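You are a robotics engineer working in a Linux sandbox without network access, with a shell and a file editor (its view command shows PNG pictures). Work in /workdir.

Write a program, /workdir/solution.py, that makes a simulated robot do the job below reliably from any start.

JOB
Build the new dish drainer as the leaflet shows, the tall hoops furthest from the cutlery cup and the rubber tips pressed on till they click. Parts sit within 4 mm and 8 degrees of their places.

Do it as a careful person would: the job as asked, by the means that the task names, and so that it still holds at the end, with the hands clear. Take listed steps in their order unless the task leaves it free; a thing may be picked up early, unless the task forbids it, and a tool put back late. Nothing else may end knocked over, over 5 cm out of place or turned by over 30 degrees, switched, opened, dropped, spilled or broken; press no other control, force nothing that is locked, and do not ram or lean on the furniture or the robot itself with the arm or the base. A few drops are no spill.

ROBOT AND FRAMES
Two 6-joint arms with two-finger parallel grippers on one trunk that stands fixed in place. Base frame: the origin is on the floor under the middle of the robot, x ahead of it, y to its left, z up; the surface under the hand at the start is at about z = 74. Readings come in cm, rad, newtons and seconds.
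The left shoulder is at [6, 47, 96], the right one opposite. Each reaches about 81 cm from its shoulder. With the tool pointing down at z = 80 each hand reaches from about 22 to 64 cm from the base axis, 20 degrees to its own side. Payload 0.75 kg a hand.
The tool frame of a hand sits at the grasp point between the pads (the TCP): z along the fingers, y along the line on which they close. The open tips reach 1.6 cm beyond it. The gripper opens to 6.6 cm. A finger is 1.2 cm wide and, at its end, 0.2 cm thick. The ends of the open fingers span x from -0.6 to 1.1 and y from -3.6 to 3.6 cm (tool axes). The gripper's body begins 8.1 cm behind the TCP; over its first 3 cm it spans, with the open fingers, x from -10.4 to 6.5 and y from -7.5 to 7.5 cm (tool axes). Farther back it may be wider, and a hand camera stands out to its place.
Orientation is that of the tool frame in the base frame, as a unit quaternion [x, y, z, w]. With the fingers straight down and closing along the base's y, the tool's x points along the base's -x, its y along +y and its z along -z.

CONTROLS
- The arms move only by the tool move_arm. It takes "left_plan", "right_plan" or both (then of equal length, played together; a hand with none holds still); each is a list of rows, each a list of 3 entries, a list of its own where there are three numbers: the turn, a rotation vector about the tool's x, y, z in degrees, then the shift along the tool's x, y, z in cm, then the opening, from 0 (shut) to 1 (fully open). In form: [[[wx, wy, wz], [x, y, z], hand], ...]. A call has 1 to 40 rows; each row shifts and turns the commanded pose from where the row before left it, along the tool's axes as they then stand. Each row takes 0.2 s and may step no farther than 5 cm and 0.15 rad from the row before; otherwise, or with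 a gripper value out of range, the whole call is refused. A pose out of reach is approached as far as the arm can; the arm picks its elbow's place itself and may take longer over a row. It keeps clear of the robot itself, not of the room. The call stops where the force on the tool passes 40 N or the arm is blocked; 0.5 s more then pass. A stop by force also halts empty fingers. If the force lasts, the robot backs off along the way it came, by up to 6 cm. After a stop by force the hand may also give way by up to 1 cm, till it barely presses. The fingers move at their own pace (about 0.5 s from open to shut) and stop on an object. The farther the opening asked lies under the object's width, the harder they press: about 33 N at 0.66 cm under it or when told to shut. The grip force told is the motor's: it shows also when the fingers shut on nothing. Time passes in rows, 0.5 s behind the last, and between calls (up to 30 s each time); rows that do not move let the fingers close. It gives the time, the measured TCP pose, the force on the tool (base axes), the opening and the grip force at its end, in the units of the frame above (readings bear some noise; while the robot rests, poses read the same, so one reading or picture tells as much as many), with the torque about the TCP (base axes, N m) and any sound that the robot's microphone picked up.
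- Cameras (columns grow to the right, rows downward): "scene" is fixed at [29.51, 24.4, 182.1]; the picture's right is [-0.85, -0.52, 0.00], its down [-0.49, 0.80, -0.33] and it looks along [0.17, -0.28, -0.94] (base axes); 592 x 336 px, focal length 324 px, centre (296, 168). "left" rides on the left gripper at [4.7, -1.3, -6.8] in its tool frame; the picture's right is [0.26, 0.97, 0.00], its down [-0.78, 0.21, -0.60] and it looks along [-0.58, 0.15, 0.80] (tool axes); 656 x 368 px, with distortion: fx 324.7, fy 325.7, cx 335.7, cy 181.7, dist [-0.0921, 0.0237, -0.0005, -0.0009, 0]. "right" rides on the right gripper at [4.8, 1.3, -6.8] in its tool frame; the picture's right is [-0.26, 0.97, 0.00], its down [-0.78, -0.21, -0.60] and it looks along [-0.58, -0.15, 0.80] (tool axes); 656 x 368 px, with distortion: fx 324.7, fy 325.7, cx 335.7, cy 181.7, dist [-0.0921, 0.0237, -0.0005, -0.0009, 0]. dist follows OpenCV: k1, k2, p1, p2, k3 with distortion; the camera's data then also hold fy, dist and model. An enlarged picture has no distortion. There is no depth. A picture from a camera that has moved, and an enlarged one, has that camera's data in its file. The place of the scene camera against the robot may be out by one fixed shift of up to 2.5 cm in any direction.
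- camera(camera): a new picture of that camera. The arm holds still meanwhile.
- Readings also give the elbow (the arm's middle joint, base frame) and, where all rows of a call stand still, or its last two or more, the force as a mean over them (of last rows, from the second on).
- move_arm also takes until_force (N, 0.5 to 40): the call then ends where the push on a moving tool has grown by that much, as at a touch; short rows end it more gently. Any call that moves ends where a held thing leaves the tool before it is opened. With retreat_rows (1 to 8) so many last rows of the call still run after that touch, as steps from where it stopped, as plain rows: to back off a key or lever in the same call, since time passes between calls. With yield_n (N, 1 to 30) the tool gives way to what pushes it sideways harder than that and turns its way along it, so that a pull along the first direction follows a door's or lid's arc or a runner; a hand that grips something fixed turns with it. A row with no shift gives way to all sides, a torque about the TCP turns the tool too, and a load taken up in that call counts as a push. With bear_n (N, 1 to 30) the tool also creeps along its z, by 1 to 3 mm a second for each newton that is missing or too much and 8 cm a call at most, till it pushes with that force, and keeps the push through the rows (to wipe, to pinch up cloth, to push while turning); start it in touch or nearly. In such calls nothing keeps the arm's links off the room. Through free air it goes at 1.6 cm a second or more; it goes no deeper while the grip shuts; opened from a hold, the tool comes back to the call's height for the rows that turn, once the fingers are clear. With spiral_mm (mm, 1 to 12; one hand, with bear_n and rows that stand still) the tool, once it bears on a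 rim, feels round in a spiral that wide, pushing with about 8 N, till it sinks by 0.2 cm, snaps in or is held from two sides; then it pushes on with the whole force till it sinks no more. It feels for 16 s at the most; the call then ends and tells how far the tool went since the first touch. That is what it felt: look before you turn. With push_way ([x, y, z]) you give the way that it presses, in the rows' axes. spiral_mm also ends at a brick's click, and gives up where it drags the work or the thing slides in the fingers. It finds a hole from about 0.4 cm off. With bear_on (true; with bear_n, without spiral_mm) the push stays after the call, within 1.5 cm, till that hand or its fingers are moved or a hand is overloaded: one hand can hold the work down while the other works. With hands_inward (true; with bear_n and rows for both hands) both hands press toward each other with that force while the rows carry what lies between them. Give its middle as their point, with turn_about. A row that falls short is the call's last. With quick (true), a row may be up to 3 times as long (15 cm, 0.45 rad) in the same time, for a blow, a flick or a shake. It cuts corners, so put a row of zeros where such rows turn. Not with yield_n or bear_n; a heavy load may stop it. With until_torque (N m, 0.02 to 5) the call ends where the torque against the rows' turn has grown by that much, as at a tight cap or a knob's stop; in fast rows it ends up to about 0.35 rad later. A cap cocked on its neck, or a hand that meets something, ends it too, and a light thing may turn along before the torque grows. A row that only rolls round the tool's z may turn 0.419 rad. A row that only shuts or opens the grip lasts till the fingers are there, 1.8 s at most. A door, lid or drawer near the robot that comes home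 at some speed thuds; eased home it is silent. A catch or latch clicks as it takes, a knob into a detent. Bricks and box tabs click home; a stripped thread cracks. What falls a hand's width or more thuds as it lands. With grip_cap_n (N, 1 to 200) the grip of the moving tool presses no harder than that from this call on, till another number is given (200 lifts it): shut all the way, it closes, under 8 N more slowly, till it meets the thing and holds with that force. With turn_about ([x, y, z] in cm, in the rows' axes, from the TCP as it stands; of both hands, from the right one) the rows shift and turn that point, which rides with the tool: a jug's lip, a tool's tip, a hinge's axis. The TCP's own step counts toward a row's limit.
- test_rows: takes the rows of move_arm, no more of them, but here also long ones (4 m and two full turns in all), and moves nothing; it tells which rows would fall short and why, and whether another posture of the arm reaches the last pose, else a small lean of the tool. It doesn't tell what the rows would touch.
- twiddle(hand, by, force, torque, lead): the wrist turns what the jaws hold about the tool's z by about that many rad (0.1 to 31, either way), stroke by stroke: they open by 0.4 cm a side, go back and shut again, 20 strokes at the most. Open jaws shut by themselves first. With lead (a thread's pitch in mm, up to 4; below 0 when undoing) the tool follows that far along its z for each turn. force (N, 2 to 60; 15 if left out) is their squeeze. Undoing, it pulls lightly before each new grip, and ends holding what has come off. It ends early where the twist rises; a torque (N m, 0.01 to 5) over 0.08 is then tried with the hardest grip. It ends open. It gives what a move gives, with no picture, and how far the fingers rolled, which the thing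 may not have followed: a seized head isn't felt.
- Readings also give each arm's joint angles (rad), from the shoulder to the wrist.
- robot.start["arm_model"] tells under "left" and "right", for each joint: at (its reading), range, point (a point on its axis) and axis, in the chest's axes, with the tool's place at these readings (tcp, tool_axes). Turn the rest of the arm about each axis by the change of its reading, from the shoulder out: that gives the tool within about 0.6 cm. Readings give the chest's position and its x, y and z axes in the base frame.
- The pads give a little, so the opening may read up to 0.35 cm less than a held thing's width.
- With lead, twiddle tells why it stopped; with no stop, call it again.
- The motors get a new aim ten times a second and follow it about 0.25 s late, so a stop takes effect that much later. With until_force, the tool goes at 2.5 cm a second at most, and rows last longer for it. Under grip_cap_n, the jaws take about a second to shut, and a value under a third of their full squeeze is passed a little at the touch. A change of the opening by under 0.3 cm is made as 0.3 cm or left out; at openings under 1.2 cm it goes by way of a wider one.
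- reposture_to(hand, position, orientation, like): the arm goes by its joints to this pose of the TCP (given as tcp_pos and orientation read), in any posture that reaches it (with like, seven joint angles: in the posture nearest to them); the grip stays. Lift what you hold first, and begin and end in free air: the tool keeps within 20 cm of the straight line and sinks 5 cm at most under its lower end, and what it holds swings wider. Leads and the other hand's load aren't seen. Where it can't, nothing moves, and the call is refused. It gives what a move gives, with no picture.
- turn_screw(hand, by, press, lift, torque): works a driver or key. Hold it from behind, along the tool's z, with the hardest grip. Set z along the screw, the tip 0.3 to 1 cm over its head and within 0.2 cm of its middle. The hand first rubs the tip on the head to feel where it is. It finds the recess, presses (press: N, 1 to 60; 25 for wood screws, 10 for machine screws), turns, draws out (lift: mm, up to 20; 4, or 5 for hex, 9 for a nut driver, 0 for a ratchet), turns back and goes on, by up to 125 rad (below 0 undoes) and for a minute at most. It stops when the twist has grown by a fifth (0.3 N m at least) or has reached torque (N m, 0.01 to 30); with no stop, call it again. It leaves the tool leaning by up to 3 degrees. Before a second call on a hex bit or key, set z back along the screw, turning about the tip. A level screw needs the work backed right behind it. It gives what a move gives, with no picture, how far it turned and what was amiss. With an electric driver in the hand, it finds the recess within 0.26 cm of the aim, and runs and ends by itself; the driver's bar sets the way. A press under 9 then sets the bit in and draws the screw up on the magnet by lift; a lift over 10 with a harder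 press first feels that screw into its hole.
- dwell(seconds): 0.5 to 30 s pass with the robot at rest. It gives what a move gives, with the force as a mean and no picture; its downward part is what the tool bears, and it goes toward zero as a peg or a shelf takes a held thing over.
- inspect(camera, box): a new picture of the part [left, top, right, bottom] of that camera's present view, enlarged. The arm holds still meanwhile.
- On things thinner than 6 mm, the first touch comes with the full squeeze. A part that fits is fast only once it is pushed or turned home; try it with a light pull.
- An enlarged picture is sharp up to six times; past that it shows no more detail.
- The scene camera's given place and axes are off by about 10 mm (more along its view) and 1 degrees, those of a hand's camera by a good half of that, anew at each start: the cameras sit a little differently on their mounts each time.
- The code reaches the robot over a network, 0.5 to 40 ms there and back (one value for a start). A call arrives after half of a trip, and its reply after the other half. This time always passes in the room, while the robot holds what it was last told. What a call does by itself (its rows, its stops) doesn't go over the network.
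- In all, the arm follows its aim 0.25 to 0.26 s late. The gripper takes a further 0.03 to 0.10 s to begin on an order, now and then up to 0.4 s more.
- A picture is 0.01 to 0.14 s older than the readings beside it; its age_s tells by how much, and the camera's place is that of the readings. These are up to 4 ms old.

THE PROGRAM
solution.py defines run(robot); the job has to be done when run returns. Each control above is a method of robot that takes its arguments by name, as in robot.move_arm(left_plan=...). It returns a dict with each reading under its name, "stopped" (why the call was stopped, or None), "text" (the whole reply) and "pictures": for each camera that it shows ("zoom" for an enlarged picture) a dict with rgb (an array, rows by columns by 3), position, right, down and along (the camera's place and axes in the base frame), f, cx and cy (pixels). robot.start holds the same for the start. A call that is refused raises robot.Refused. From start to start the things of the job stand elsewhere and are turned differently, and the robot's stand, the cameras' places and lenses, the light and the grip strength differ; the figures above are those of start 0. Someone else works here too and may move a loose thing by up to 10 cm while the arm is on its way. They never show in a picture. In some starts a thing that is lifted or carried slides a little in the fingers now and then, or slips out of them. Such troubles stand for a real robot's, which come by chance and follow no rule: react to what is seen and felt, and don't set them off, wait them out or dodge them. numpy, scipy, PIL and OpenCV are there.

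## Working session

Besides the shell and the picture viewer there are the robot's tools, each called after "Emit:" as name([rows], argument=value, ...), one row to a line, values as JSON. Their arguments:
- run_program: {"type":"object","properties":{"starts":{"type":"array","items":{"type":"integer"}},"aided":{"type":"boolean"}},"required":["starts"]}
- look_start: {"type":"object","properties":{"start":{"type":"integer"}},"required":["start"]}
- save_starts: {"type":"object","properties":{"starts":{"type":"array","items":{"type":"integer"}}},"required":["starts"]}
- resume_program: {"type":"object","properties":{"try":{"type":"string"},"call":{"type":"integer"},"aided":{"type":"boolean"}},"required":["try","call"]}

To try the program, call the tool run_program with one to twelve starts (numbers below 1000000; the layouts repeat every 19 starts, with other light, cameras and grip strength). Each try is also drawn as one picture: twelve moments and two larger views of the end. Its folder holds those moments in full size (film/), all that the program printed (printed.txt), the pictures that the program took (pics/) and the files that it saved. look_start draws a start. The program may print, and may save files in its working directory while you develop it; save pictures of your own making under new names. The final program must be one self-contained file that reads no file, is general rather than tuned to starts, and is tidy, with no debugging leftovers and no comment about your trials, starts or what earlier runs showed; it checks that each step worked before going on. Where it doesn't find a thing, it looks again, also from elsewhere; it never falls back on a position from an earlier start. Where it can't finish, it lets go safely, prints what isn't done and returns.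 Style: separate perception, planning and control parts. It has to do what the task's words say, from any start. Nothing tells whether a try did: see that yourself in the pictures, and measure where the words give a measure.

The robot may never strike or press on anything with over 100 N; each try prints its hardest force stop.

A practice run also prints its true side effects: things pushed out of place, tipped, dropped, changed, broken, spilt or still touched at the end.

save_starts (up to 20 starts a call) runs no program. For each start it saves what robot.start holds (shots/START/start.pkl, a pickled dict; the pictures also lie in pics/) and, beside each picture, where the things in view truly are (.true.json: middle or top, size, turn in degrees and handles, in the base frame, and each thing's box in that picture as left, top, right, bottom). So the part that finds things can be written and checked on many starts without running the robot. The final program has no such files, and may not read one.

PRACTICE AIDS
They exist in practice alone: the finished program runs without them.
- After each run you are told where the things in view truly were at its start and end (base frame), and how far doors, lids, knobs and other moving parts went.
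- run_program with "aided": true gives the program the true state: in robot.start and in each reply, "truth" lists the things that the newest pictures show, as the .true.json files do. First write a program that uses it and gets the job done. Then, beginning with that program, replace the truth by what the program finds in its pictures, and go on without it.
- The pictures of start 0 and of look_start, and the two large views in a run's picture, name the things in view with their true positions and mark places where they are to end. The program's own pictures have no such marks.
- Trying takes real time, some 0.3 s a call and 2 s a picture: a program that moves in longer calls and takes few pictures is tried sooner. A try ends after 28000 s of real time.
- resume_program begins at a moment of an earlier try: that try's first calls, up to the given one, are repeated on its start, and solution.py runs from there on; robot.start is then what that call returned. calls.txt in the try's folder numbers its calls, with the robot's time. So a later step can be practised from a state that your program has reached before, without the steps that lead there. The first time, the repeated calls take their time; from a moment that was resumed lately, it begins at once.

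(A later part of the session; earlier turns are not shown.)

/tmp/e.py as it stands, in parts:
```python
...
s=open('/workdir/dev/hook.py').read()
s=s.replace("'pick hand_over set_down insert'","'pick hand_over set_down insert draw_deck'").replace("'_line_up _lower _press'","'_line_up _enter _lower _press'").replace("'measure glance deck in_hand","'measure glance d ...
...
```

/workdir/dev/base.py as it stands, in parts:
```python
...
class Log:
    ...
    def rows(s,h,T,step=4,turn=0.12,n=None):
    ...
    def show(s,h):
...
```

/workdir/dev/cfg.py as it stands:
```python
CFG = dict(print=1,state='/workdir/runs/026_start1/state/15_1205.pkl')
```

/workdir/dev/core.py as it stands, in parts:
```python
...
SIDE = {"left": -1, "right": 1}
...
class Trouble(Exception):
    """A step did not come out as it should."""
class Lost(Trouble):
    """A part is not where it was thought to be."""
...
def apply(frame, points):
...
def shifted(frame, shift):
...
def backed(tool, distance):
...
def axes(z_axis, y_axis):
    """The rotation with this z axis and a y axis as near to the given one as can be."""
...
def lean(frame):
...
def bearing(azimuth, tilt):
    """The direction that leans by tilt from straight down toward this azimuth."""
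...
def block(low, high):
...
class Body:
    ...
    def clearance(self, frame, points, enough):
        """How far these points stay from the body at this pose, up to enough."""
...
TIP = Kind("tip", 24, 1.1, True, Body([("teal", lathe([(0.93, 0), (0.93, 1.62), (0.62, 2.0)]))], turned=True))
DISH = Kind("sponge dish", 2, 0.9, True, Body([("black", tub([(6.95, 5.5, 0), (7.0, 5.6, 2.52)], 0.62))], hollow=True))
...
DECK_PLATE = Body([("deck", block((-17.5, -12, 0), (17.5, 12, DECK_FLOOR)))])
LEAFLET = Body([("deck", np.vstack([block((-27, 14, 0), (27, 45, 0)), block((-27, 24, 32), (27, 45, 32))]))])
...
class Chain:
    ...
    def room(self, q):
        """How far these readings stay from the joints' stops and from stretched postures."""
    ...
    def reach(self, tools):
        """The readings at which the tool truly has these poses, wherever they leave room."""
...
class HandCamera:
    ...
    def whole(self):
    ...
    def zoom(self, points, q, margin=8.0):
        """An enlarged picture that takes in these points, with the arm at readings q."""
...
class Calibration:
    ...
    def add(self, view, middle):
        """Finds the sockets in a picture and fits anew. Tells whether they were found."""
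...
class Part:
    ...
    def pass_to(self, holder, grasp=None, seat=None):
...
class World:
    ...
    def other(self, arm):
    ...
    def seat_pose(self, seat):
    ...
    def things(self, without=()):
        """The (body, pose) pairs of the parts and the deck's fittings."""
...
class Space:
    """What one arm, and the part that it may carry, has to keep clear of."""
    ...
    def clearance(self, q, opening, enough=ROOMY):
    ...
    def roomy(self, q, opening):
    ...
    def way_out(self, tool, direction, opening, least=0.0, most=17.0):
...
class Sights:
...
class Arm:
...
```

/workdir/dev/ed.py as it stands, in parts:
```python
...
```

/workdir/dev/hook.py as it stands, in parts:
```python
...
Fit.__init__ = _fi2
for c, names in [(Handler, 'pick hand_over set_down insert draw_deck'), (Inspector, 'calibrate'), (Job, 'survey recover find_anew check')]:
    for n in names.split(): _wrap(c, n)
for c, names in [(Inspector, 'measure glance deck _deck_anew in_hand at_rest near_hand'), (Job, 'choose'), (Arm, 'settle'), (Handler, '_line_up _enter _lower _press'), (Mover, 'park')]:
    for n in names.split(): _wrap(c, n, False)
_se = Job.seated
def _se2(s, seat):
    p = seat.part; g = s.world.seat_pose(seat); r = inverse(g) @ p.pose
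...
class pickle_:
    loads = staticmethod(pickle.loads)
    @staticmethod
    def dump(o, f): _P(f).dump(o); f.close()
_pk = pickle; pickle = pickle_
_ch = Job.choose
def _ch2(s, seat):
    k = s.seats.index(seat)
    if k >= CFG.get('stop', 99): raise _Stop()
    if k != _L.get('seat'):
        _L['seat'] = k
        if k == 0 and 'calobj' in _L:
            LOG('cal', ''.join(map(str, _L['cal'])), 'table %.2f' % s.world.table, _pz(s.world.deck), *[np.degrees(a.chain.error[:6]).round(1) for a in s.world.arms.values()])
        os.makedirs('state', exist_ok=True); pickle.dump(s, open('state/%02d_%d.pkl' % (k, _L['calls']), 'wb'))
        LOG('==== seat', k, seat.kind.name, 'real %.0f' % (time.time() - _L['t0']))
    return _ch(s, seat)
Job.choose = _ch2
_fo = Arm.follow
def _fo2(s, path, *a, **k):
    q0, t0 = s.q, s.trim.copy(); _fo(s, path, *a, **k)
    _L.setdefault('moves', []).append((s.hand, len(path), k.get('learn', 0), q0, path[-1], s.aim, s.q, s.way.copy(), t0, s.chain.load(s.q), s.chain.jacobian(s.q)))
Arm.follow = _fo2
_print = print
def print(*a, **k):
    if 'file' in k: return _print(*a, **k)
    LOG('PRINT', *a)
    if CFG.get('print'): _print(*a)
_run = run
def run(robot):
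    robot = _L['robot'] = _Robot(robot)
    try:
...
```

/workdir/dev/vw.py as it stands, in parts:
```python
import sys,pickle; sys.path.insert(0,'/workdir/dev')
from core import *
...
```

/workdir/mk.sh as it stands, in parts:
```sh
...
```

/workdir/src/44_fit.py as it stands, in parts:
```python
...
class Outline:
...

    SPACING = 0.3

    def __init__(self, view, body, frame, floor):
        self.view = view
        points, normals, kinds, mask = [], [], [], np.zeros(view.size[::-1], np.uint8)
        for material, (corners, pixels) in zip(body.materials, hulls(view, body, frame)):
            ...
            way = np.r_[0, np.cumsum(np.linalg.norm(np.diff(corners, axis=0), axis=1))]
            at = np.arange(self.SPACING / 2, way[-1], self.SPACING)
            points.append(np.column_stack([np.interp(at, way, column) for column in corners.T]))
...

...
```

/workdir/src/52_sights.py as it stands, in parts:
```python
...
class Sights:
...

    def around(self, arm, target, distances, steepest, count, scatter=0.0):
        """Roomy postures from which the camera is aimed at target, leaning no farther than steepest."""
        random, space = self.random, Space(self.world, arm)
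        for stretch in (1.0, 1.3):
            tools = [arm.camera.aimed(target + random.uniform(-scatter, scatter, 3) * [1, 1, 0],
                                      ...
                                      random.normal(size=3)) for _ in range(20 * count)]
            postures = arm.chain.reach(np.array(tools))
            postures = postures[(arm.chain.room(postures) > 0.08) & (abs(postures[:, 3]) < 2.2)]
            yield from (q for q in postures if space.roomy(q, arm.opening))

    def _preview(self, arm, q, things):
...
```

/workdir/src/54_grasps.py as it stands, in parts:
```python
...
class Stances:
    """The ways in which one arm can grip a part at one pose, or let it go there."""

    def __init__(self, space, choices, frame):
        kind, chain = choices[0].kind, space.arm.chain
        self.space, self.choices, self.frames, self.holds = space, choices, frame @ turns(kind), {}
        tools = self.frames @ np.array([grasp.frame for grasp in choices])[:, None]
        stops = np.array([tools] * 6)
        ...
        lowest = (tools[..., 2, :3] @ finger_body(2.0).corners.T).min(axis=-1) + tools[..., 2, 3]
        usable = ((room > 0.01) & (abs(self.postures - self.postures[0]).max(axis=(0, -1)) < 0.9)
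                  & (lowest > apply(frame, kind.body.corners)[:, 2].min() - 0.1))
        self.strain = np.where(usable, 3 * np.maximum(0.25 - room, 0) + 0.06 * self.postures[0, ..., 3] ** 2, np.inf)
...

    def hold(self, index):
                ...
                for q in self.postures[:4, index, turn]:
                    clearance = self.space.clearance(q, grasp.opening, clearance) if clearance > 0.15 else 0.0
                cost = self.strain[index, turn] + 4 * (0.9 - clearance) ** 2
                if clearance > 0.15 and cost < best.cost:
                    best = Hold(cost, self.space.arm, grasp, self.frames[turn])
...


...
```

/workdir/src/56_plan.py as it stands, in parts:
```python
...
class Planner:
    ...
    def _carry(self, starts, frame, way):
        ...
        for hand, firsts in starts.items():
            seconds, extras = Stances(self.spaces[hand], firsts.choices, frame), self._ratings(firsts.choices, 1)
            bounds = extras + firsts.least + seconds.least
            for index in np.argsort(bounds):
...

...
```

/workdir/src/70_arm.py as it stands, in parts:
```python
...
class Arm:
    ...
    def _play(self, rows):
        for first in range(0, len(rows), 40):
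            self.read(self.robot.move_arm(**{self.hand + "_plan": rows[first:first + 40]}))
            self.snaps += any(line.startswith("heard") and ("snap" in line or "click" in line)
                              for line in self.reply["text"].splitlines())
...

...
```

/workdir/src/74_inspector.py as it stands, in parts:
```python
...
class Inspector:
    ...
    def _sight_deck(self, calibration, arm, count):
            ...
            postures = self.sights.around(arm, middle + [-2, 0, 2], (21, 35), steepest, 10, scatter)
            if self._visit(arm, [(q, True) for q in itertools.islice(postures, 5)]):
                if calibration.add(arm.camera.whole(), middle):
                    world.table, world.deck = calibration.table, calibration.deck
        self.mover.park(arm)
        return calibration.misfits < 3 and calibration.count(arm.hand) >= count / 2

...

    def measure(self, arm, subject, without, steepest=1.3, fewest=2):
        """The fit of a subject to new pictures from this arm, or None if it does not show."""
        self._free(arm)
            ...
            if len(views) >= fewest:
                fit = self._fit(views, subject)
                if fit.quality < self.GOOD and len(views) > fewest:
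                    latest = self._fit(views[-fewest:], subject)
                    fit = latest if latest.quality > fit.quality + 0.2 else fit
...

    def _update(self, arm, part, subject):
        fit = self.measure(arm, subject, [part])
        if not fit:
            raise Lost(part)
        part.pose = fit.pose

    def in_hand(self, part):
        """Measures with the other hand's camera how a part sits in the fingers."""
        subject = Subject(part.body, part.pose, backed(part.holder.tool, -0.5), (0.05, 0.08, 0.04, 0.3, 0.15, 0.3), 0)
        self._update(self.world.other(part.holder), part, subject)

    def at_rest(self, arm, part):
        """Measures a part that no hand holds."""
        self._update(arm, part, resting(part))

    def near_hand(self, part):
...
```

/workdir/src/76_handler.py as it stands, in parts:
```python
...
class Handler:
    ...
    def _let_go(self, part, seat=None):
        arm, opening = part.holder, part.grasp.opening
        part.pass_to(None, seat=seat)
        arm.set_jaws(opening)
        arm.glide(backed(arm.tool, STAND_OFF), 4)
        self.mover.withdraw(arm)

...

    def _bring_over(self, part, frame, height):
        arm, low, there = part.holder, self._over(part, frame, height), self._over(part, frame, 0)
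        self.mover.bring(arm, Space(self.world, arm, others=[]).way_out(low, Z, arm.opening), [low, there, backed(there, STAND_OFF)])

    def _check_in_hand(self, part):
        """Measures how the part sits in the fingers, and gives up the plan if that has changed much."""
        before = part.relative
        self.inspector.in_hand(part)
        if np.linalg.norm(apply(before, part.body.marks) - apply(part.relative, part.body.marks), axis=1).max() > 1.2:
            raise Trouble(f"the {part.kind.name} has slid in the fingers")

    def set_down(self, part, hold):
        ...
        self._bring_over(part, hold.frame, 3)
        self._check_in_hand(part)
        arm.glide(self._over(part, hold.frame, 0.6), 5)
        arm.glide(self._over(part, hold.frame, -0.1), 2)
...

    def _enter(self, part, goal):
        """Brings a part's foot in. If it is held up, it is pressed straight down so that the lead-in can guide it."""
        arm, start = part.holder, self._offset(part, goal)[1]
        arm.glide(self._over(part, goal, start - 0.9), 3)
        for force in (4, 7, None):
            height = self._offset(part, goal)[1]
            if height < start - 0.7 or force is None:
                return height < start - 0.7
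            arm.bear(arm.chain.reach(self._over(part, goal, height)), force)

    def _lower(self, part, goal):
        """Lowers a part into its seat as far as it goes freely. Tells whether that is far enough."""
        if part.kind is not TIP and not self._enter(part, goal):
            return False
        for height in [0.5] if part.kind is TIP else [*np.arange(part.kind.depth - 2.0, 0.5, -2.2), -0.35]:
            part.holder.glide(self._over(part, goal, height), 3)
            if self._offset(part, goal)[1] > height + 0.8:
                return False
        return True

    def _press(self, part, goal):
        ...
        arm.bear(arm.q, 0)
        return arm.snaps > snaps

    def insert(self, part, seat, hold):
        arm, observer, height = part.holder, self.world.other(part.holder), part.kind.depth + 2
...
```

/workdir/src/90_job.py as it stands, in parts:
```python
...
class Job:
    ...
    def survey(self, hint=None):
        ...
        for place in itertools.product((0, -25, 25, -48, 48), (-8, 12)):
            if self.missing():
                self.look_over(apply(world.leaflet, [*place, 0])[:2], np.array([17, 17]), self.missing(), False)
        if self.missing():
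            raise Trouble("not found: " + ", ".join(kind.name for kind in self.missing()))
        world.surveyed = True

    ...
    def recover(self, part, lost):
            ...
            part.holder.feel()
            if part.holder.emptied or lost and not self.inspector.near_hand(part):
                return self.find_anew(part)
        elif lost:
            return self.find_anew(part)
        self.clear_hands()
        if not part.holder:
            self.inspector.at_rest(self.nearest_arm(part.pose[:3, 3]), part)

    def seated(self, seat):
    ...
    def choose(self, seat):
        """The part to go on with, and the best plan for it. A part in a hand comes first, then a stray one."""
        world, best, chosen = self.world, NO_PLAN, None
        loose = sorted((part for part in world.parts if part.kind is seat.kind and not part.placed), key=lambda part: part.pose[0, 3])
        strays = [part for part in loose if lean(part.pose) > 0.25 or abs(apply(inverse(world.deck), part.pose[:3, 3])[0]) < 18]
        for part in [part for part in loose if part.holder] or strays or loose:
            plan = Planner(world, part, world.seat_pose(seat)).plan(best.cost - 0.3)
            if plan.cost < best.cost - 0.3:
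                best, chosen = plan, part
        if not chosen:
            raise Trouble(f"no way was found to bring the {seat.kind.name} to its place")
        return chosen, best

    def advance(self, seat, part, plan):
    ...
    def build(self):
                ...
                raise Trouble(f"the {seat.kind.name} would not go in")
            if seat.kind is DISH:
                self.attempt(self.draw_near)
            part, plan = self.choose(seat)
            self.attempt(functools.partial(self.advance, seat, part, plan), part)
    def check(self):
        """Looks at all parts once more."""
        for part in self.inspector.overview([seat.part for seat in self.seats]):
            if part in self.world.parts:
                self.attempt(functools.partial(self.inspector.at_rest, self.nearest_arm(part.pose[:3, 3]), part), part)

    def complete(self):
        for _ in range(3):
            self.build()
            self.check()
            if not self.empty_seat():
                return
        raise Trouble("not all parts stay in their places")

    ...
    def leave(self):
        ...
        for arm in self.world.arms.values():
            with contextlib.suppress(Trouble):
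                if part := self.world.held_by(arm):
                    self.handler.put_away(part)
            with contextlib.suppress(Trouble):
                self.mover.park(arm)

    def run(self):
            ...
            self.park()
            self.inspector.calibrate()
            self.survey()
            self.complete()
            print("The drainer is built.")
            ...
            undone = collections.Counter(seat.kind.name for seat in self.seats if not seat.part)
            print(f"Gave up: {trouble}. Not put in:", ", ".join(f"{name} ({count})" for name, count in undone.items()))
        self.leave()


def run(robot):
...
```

```bash
cd /workdir; cat > /tmp/e1.py <<'EOF'
import sys; sys.path.insert(0,'/workdir/dev')
from ed import sub
# ---- fit: finer outline for small parts
sub('44_fit.py','''    SPACING = 0.3

    def __init__(self, view, body, frame, floor):
        self.view = view
''','''    def __init__(self, view, body, frame, floor):
        self.view, spacing = view, min(0.3, body.size / 20)
''')
sub('44_fit.py','np.arange(self.SPACING / 2, way[-1], self.SPACING)','np.arange(spacing / 2, way[-1], spacing)')
# ---- sights
sub('52_sights.py','''    def around(self, arm, target, distances, steepest, count, scatter=0.0):
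        """Roomy postures from which the camera is aimed at target, leaning no farther than steepest."""
        random, space = self.random, Space(self.world, arm)
''','''    def _roomy(self, arm, tools):
        """The postures for those of these poses that are easily reached and roomy."""
        space, postures = Space(self.world, arm), arm.chain.reach(np.array(tools))
        postures = postures[(arm.chain.room(postures) > 0.08) & (abs(postures[:, 3]) < 2.2)]
        return (q for q in postures if space.roomy(q, arm.opening))

    def around(self, arm, target, distances, steepest, count, scatter=0.0):
        """Postures from which the camera is aimed at target, leaning no farther than steepest."""
        random = self.random
''')
sub('52_sights.py','''            postures = arm.chain.reach(np.array(tools))
            postures = postures[(arm.chain.room(postures) > 0.08) & (abs(postures[:, 3]) < 2.2)]
            yield from (q for q in postures if space.roomy(q, arm.opening))
''','''            yield from self._roomy(arm, tools)

    def held_out(self, arm):
        """Postures, the nearest first, in which an arm shows what it holds to the other one's camera."""
        side, random = SIDE[arm.hand], self.random
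        spot = [self.world.leaflet[0, 3] - 9, -4 * side, self.world.table + 27]
        tools = [pose(axes(bearing(side * random.uniform(0.7, 1.6), random.uniform(0.7, 1.2)), random.normal(size=3)), spot)
                 for _ in range(60)]
        return sorted(self._roomy(arm, tools), key=lambda q: travel_cost(arm.q, q))
''')
# ---- inspector
sub('74_inspector.py','''    def measure(self, arm, subject, without, steepest=1.3, fewest=2):
        """The fit of a subject to new pictures from this arm, or None if it does not show."""''',
'''    def measure(self, arm, subject, without, steepest=1.3, fewest=2, others=()):
        """The fit of a subject to new pictures from this arm and to the other views, or None if it does not show."""''')
sub('74_inspector.py','''                fit = self._fit(views, subject)
                if fit.quality < self.GOOD and len(views) > fewest:
                    latest = self._fit(views[-fewest:], subject)''','''                fit = self._fit([*others, *views], subject)
                if fit.quality < self.GOOD and len(views) > fewest:
                    latest = self._fit([*others, *views[-fewest:]], subject)''')
sub('74_inspector.py','''    def _update(self, arm, part, subject):
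        fit = self.measure(arm, subject, [part])
        if not fit:
            raise Lost(part)
        part.pose = fit.pose

    def in_hand(self, part):
        """Measures with the other hand's camera how a part sits in the fingers."""
        subject = Subject(part.body, part.pose, backed(part.holder.tool, -0.5), (0.05, 0.08, 0.04, 0.3, 0.15, 0.3), 0)
        self._update(self.world.other(part.holder), part, subject)

    def at_rest(self, arm, part):
        """Measures a part that no hand holds."""
        self._update(arm, part, resting(part))
''','''    @staticmethod
    def _update(part, fit):
        if not fit:
            raise Lost(part)
        part.pose = fit.pose

    def _held(self, part):
        """The fit of a held part as the other hand's camera sees it. A tip is small enough to show in its own, too."""
        arm = part.holder
        subject = Subject(part.body, part.pose, backed(arm.tool, -0.5), (0.05, 0.08, 0.04, 0.3, 0.15, 0.3), 0)
        own = [covered(self._snap(arm, subject), self.world.things([part]))] if part.kind is TIP else []
        return self.measure(self.world.other(arm), subject, [part], others=own)

    def in_hand(self, part):
        """Measures how a part sits in the fingers. Where it shows badly, it is held out for that and brought back."""
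        arm, there, fit = part.holder, part.holder.tool, self._held(part)
        if fit and fit.doubt < 0.12:
            return self._update(part, fit)
        self.mover.park(self.world.other(arm))
        self.mover.withdraw(arm)
        self._visit(arm, [(q, True) for q in self.sights.held_out(arm)])
        self._update(part, self._held(part))
        self.mover.bring(arm, there)

    def at_rest(self, arm, part):
        """Measures a part that no hand holds."""
        self._update(part, self.measure(arm, resting(part), [part]))
''')
sub('74_inspector.py','''            if self._visit(arm, [(q, True) for q in itertools.islice(postures, 5)]):
                if calibration.add(arm.camera.whole(), middle):
                    world.table, world.deck = calibration.table, calibration.deck
''','''            with contextlib.suppress(Trouble):
                if self._visit(arm, [(q, True) for q in itertools.islice(postures, 5)]):
                    if calibration.add(arm.camera.whole(), middle):
                        world.table, world.deck = calibration.table, calibration.deck
''')
# ---- grasps: a grasp that is already taken
sub('54_grasps.py','''    """The ways in which one arm can grip a part at one pose, or let it go there."""

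    def __init__(self, space, choices, frame):
        kind, chain = choices[0].kind, space.arm.chain
        self.space, self.choices, self.frames, self.holds = space, choices, frame @ turns(kind), {}
''','''    """The ways in which one arm can grip a part at one pose, or let it go there. Slack is granted to a grasp once taken."""

    def __init__(self, space, choices, frame, slack=0.0):
        kind, chain, self.tightest = choices[0].kind, space.arm.chain, 0.15 - slack
        self.space, self.choices, self.frames, self.holds = space, choices, frame @ turns(kind), {}
''')
sub('54_grasps.py','''        usable = ((room > 0.01) & (abs(self.postures - self.postures[0]).max(axis=(0, -1)) < 0.9)
                  & (lowest > apply(frame, kind.body.corners)[:, 2].min() - 0.1))''','''        usable = ((room > 0.01 - 0.15 * slack) & (abs(self.postures - self.postures[0]).max(axis=(0, -1)) < 0.9 + slack)
                  & (lowest > apply(frame, kind.body.corners)[:, 2].min() - 0.1 - 2 * slack))''')
sub('54_grasps.py','''                    clearance = self.space.clearance(q, grasp.opening, clearance) if clearance > 0.15 else 0.0
''','''                    clearance = self.space.clearance(q, grasp.opening, clearance) if clearance > self.tightest else -1.0
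''')
sub('54_grasps.py','if clearance > 0.15 and cost < best.cost:','if clearance > self.tightest and cost < best.cost:')
sub('56_plan.py','''            seconds, extras = Stances(self.spaces[hand], firsts.choices, frame), self._ratings(firsts.choices, 1)
''','''            seconds = Stances(self.spaces[hand], firsts.choices, frame, 0.15 if self.part.holder else 0.0)
            extras = self._ratings(firsts.choices, 1)
''')
# ---- handler
sub('76_handler.py','''    def _bring_over(self, part, frame, height):
        arm, low, there = part.holder, self._over(part, frame, height), self._over(part, frame, 0)
        self.mover.bring(arm, Space(self.world, arm, others=[]).way_out(low, Z, arm.opening), [low, there, backed(there, STAND_OFF)])
''','''    def _stops(self, part, frame):
        """Tool poses on the way down to this pose of the part, and on the way off without it."""
        there = self._over(part, frame, 0)
        return [shifted(backed(there, back), rise * Z) for back in (0, STAND_OFF) for rise in (0, 6, 12)]

    def _bring_over(self, part, frame, height):
        arm, low = part.holder, self._over(part, frame, height)
        self.mover.bring(arm, Space(self.world, arm, others=[]).way_out(low, Z, arm.opening), self._stops(part, frame))
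''')
sub('76_handler.py','''    def _check_in_hand(self, part):
        """Measures how the part sits in the fingers, and gives up the plan if that has changed much."""
        before = part.relative
        self.inspector.in_hand(part)
        if np.linalg.norm(apply(before, part.body.marks) - apply(part.relative, part.body.marks), axis=1).max() > 1.2:
            raise Trouble(f"the {part.kind.name} has slid in the fingers")
''','''    def _check_in_hand(self, part, frame):
        """Measures how the part sits in the fingers, and gives up the way to frame if that has changed much."""
        before = part.relative
        self.inspector.in_hand(part)
        if np.linalg.norm(apply(before, part.body.marks) - apply(part.relative, part.body.marks), axis=1).max() > 1.2:
            raise Trouble(f"the {part.kind.name} has slid in the fingers")
        self.mover.make_room(part.holder, self._stops(part, frame))
''')
sub('76_handler.py','''        self._check_in_hand(part)
        arm.glide(self._over(part, hold.frame, 0.6), 5)''','''        self._check_in_hand(part, hold.frame)
        arm.glide(self._over(part, hold.frame, 0.6), 5)''')
sub('76_handler.py','''        self._check_in_hand(part)
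        goal, snaps''','''        self._check_in_hand(part, self._goal(part, seat))
        goal, snaps''')
sub('76_handler.py','''    def _enter(self, part, goal):
        """Brings a part's foot in. If it is held up, it is pressed straight down so that the lead-in can guide it."""
        arm, start = part.holder, self._offset(part, goal)[1]
        arm.glide(self._over(part, goal, start - 0.9), 3)
        for force in (4, 7, None):
            height = self._offset(part, goal)[1]
            if height < start - 0.7 or force is None:
                return height < start - 0.7
            arm.bear(arm.chain.reach(self._over(part, goal, height)), force)

    def _lower(self, part, goal):
        """Lowers a part into its seat as far as it goes freely. Tells whether that is far enough."""
        if part.kind is not TIP and not self._enter(part, goal):
            return False
        for height in [0.5] if part.kind is TIP else [*np.arange(part.kind.depth - 2.0, 0.5, -2.2), -0.35]:
            part.holder.glide(self._over(part, goal, height), 3)
            if self._offset(part, goal)[1] > height + 0.8:
                return False
        return True
''','''    def _sink(self, part, goal, height, enough):
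        """Lowers a part toward this height. If it is held up above enough, it is pressed straight down so that its seat
        can guide it. Tells whether it got that low."""
        arm = part.holder
        arm.glide(self._over(part, goal, height), 3)
        for force in (4, 7):
            if (reached := self._offset(part, goal)[1]) > enough:
                arm.bear(arm.chain.reach(self._over(part, goal, reached)), force)
        return self._offset(part, goal)[1] < enough

    def _lower(self, part, goal):
        """Lowers a part into its seat as far as it goes freely. Tells whether that is far enough."""
        start, depth = self._offset(part, goal)[1], part.kind.depth
        if part.kind is TIP:
            return self._sink(part, goal, 0.5, 1.3)
        stages = [(start - 0.9, start - 0.7)] + [(height, height + 0.8) for height in np.arange(depth - 2.0, 0.5, -2.2)]
        return all(self._sink(part, goal, *stage) for stage in stages) and (
            self._sink(part, goal, -0.35, 0.45) or self._offset(part, goal)[1] < min(depth - 0.7, 0.9))
''')
# ---- arm: a refusal is a trouble
sub('70_arm.py','''            self.read(self.robot.move_arm(**{self.hand + "_plan": rows[first:first + 40]}))
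''','''            self.read(self.robot.move_arm(**{self.hand + "_plan": rows[first:first + 40]}))
''')
# ---- job
sub('90_job.py','''            if part.holder.emptied or lost and not self.inspector.near_hand(part):
                return self.find_anew(part)
        elif lost:
            return self.find_anew(part)
        self.clear_hands()
''','''            if part.holder.emptied:
                return self.find_anew(part)
            if lost and not self.inspector.near_hand(part):
                self.handler.put_away(part)
        if lost and not part.holder:
            return self.find_anew(part)
        self.clear_hands()
''')
sub('90_job.py','''        world, best, chosen = self.world, NO_PLAN, None
''','''        world, best = self.world, NO_PLAN
''')
sub('90_job.py','''        for part in [part for part in loose if part.holder] or strays or loose:
            plan = Planner(world, part, world.seat_pose(seat)).plan(best.cost - 0.3)
            if plan.cost < best.cost - 0.3:
                best, chosen = plan, part
        if not chosen:
            raise Trouble(f"no way was found to bring the {seat.kind.name} to its place")
        return chosen, best
''','''        candidates = [part for part in loose if part.holder] or strays or loose
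        chosen = min(candidates, key=lambda part: part.mishaps)
        for part in candidates:
            plan = Planner(world, part, world.seat_pose(seat)).plan(best.cost - 0.3)
            if plan.cost < best.cost - 0.3:
                best, chosen = plan, part
        return chosen, best
''')
sub('90_job.py','''        if not part.holder:
            self.handler.pick(part, plan.first)
''','''        if not plan.way:
            if part.holder:
                self.handler.put_away(part)
            raise Trouble(f"no way was found to bring the {part.kind.name} to its place")
        if not part.holder:
            self.handler.pick(part, plan.first)
''')
sub('90_job.py','''            if seat.kind is DISH:
                self.attempt(self.draw_near)
''','''            if self.missing():
                self.attempt(self.survey)
            if seat.kind is DISH:
                self.attempt(self.draw_near)
''')
sub('90_job.py','''            self.inspector.calibrate()
            self.survey()
''','''            self.inspector.calibrate()
''')
sub('90_job.py','''        for part in self.inspector.overview([seat.part for seat in self.seats]):
''','''        for part in self.attempt(lambda: self.inspector.overview([seat.part for seat in self.seats])) or []:
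''')
sub('90_job.py','''", ".join(f"{name} ({count})" for name, count in undone.items()))
        self.leave()
''','''", ".join(f"{name} ({count})" for name, count in undone.items()))
        finally:
            self.leave()
''')
EOF
python3 /tmp/e1.py && grep -n "bear\b\|_enter" src/*.py dev/*.py lg.py | grep -v "^dev/s_\|^dev/base" | cut -c1-160; cat dev/lo.py; grep -h -B1 "= in_hand" runs/026_*/log.txt runs/024_*/log.txt | grep -o " d[0-9.]* " | sort | uniq -c | awk '{printf "%s:%s ",$2,$1}'
```

```text
src/70_arm.py:114:    def bear(self, q, force, direction=-Z):
src/76_handler.py:116:            arm.bear(q, force, way)
src/76_handler.py:119:        arm.bear(arm.q, 0)
src/76_handler.py:153:                arm.bear(arm.chain.reach(self._over(part, goal, reached)), force)
src/76_handler.py:170:            arm.bear(q, force)
src/76_handler.py:173:        arm.bear(arm.q, 0)
dev/core.py:1647:    def bear(self, q, force, direction=-Z):
dev/core.py:2025:            arm.bear(q, force, way)
dev/core.py:2028:        arm.bear(arm.q, 0)
dev/core.py:2055:    def _enter(self, part, goal):
dev/core.py:2063:            arm.bear(arm.chain.reach(self._over(part, goal, height)), force)
dev/core.py:2067:        if part.kind is not TIP and not self._enter(part, goal):
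dev/core.py:2080:            arm.bear(q, force)
dev/core.py:2083:        arm.bear(arm.q, 0)
dev/hook.py:77:for c, names in [(Inspector, 'measure glance deck _deck_anew in_hand at_rest near_hand'), (Job, 'choose'), (Arm, 'settle'), (Handler, '_line_up _
dev/hook.py:92:_be = Arm.bear
dev/hook.py:94:    _be(s, q, f, *a); LOG('bear', f, 'off', (s.tool[:3, 3] - s.chain.tool(q)[:3, 3]).round(2), 'F', s.reply[s.hand + '_contact_force'], 'turn %.1
dev/hook.py:95:Arm.bear = _be2
lg.py:15:        elif t.startswith('bear'): cur+=' b'+t.split()[1]
import sys,re,glob,numpy as np
# failed insertions: grasp, fit, motion after line-up, and the next fit
for r in sorted(sum([glob.glob('/workdir/runs/%s*'%a) for a in sys.argv[1:]],[])):
    print('##',r); show=False
    for l in open(r+'/log.txt'):
        m=re.search(r'= (_line_up|_lower) ([a-z ]+)\[([-\d.]+) ([-\d.]+) ([-\d.]+) h(-?\d+) l([\d.]+)\] -> (\S+)',l)
        if '> insert' in l: g=re.search(r' ([lr]\(.*) c',l)[1]
        if '= measure' in l and 'fit' in l: f=re.sub(' +',' ',l[l.index('fit')+4:].strip()).replace('_measure','').replace('step ','')
        if m:
            p=np.array(list(map(float,m.groups()[2:5])))
            if m[1]=='_line_up': p0=p; e=m[8]
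            elif show or m[8]=='False':
                print(l[:4],m[2][:6].ljust(6),g.ljust(25),e,'%5.2f %5.2f %5.2f'%tuple(p-p0),m[8][0],f); show=m[8]=='False'
d0.030:2 d0.031:1 d0.032:1 d0.033:5 d0.034:3 d0.035:5 d0.036:4 d0.037:2 d0.038:2 d0.039:2 d0.040:6 d0.041:3 d0.042:6 d0.043:6 d0.044:1 d0.045:4 d0.046:5 d0.047:3 d0.048:2 d0.049:4 d0.050:1 d0.051:4 d0.052:4 d0.053:4 d0.055:3 d0.056:1 d0.057:2 d0.058:1 d0.059:3 d0.060:2 d0.061:1 d0.063:2 d0.064:1 d0.065:4 d0.066:1 d0.067:5 d0.068:1 d0.070:2 d0.077:1 d0.079:1 d0.084:1 d0.087:3 d0.089:1 d0.091:2 d0.095:3 d0.097:2 d0.098:1 d0.101:1 d0.105:1 d0.106:1 d0.109:1 d0.110:1 d0.116:1 d0.118:1 d0.121:1 d0.125:1 d0.135:1 d0.136:1 d0.147:1 d0.160:1 
```

```bash
cd /workdir; cat > /tmp/e2.py <<'EOF'
import sys; sys.path.insert(0,'/workdir/dev')
from ed import sub
sub('76_handler.py','''        part.pass_to(None, seat=seat)
        arm.set_jaws(opening)
''','''        part.pass_to(None, seat=seat)
        arm.bear(arm.q, 0)
        arm.set_jaws(opening)
''')
sub('76_handler.py','''                break
        arm.bear(arm.q, 0)
        return arm.snaps > snaps
''','''                break
        return arm.snaps > snaps
''')
sub('90_job.py','''        """Looks at all parts once more."""
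        for part in self.attempt(lambda: self.inspector.overview([seat.part for seat in self.seats])) or []:
            if part in self.world.parts:
                self.attempt(functools.partial(self.inspector.at_rest, self.nearest_arm(part.pose[:3, 3]), part), part)

    def complete(self):
        for _ in range(3):
            self.build()
            self.check()
            if not self.empty_seat():
                return
''','''        """Looks at all parts once more, and tells whether they sit as they should."""
        for part in self.inspector.overview([seat.part for seat in self.seats]):
            self.inspector.at_rest(self.nearest_arm(part.pose[:3, 3]), part)
        return not self.empty_seat()

    def complete(self):
        for _ in range(4):
            self.build()
            if self.attempt(self.check):
                return
''')
sub('dev/hook.py',"'_line_up _enter _lower _press'","'_line_up _lower _press'")
sub('dev/hook.py',"(Handler, 'pick hand_over set_down insert draw_deck')","(Handler, 'pick hand_over set_down insert draw_deck put_away')")
sub('dev/hook.py',"""    _be(s, q, f, *a); LOG('bear',""","""    _be(s, q, f, *a)
    if f: LOG('bear',""")
sub('dev/hook.py',"_se = Job.seated\n","""_lw = Handler._lower
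def _lw2(s, part, goal):
    r = _lw(s, part, goal)
    if not r and CFG.get('diag'):
        try:
            told = apply(part.pose, part.body.feet) - apply(goal, part.body.feet)
            f = s.inspector._held(part)
            if f:
                seen = apply(f.pose, part.body.feet) - apply(goal, part.body.feet)
                LOG('DIAG told', told[[0, -1]].round(2).tolist(), 'seen', seen[[0, -1]].round(2).tolist(), 'lean %.1f %.1f' % (np.degrees(lean(part.pose)), np.degrees(lean(f.pose))))
            o = s.world.other(part.holder); v = o.camera.zoom(apply(goal, block(part.body.low - 1, np.r_[part.body.high[:2] + 1, 3])), o.q)
            LOG(_save([(255 * (v.rgb / 255.) ** .55).astype(np.uint8)], 'feet'))
        except Trouble as e: LOG('DIAG failed', e)
    return r
Handler._lower = _lw2
_ho = Sights.held_out
def _ho2(s, arm):
    r = _ho(s, arm); LOG('HELD OUT', len(r)); return r
Sights.held_out = _ho2
_se = Job.seated
""")
sub('lg.py',"        elif t.startswith('bear')","        elif t.startswith('HELD OUT'): cur+=' OUT'\n        elif t.startswith('DIAG'): cur+='\\n    '+t\n        elif t.startswith('bear')")
EOF
python3 /tmp/e2.py && ./mk.sh "dict(keepsearch=1,keep=.45,diag=1)" && grep -n "leaflet" src/*.py | cut -c1-150
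```

```text
Traceback (most recent call last):
  File "/tmp/e2.py", line 62, in <module>
    sub('lg.py',"        elif t.startswith('bear')","        elif t.startswith('HELD OUT'): cur+=' OUT'\n        elif t.startswith('DIAG'): cur+='\\n    '+t\n        elif t.startswith('bear')")
    ~~~^^^^^^^^^^^^^^^^^^^^^^^^^^^^^^^^^^^^^^^^^^^^^^^^^^^^^^^^^^^^^^^^^^^^^^^^^^^^^^^^^^^^^^^^^^^^^^^^^^^^^^^^^^^^^^^^^^^^^^^^^^^^^^^^^^^^^^^^^^^^^^^^^^^^^^^^^^^^^^^^^^^^^^^^^^^^^^^^^^^^^^^^^^
  File "/workdir/dev/ed.py", line 3, in sub
    s=open(f).read(); assert s.count(a)==1,(f,a,s.count(a)); open(f,'w').write(s.replace(a,b))
      ~~~~^^^
FileNotFoundError: [Errno 2] No such file or directory: '/workdir/src/lg.py'
```

```bash
cd /workdir; python3 - <<'EOF'
import sys; sys.path.insert(0,'/workdir/dev')
from ed import sub
sub('./lg.py',"        elif t.startswith('bear')","        elif t.startswith('HELD OUT'): cur+=' OUT'\n        elif t.startswith('DIAG'): cur+='\\n    '+t\n        elif t.startswith('bear')")
EOF
./mk.sh "dict(keepsearch=1,keep=.45,diag=1)" && grep -n "leaflet" src/*.py | cut -c1-150; df -h /workdir | tail -1; du -sh runs
```

```text
src/00_head.py:1:"""Builds the dish drainer with two arms, in the order of its leaflet.
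src/20_kit.py:71:def leaflet_steps():
src/50_world.py:42:        self.table, self.deck, self.leaflet = TABLE_Z, None, None
src/50_world.py:79:        solids += [(body, frame) for body, frame in [(DECK_PLATE, world.deck), (LEAFLET, world.leaflet)] if frame is not None]
src/50_world.py:81:        middle = 0 if world.leaflet is None else world.leaflet[1, 3]
src/52_sights.py:33:        spot = [self.world.leaflet[0, 3] - 9, -4 * side, self.world.table + 27]
src/56_plan.py:66:                           for x in self.world.leaflet[0, 3] - np.array([12, 6, 0])]) @ inverse(own)
src/56_plan.py:126:            if spot[0, 3] - size > self.world.leaflet[0, 3] - 19 and all(body.clearance(frame, spot[None, :3, 3], 9) > size + 3 for
src/74_inspector.py:60:            if world.leaflet is None and len(calibration.sightings) > 2:
src/74_inspector.py:61:                world.leaflet = world.deck
src/90_job.py:14:        self.seats = leaflet_steps()
src/90_job.py:41:                    self.look_over(apply(world.leaflet, [*place, 0])[:2], np.array([20, 17]) + wider, kinds, True)
src/90_job.py:46:                self.look_over(apply(world.leaflet, [*place, 0])[:2], np.array([17, 17]), self.missing(), False)
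src/90_job.py:150:        allowed = 3.5 - gap(world.deck, world.leaflet)[0]
/dev/vda        252G  4.0G   78G   5% /
2.5G	runs
```

```bash
cd /workdir; python3 - <<'EOF'
import sys; sys.path.insert(0,'/workdir/dev')
from ed import sub
sub('50_world.py','''        solids += [(body, frame) for body, frame in [(DECK_PLATE, world.deck), (LEAFLET, world.leaflet)] if frame is not None]
''','''        anchor = world.deck if world.leaflet is None else world.leaflet
        solids += [(DECK_PLATE, world.deck), (LEAFLET, anchor)] * (anchor is not None)
''')
sub('50_world.py','''        middle = 0 if world.leaflet is None else world.leaflet[1, 3]
        self.walls = np.clip([middle - 60, middle + 60], [-62, 57], [-57, 62]) if middle else (-57, 57)
''','''        self.walls = (-57, 57) if anchor is None else np.clip(anchor[1, 3] + np.array([-60, 60]), [-62, 57], [-57, 62])
''')
EOF
./mk.sh "dict(keepsearch=1,keep=.45,diag=1)"; grep -h END runs/02[4-6]*/log.txt
```

```text
1092 2071  END real 1114
1189 2114  END real 1166
 942 1705  END real 768
1257 2333  END real 1296 cpu 113
  88  172  END real 80 cpu 16
1107 2004  END real 1114 cpu 83
 795 1432  END real 713 cpu 51
```

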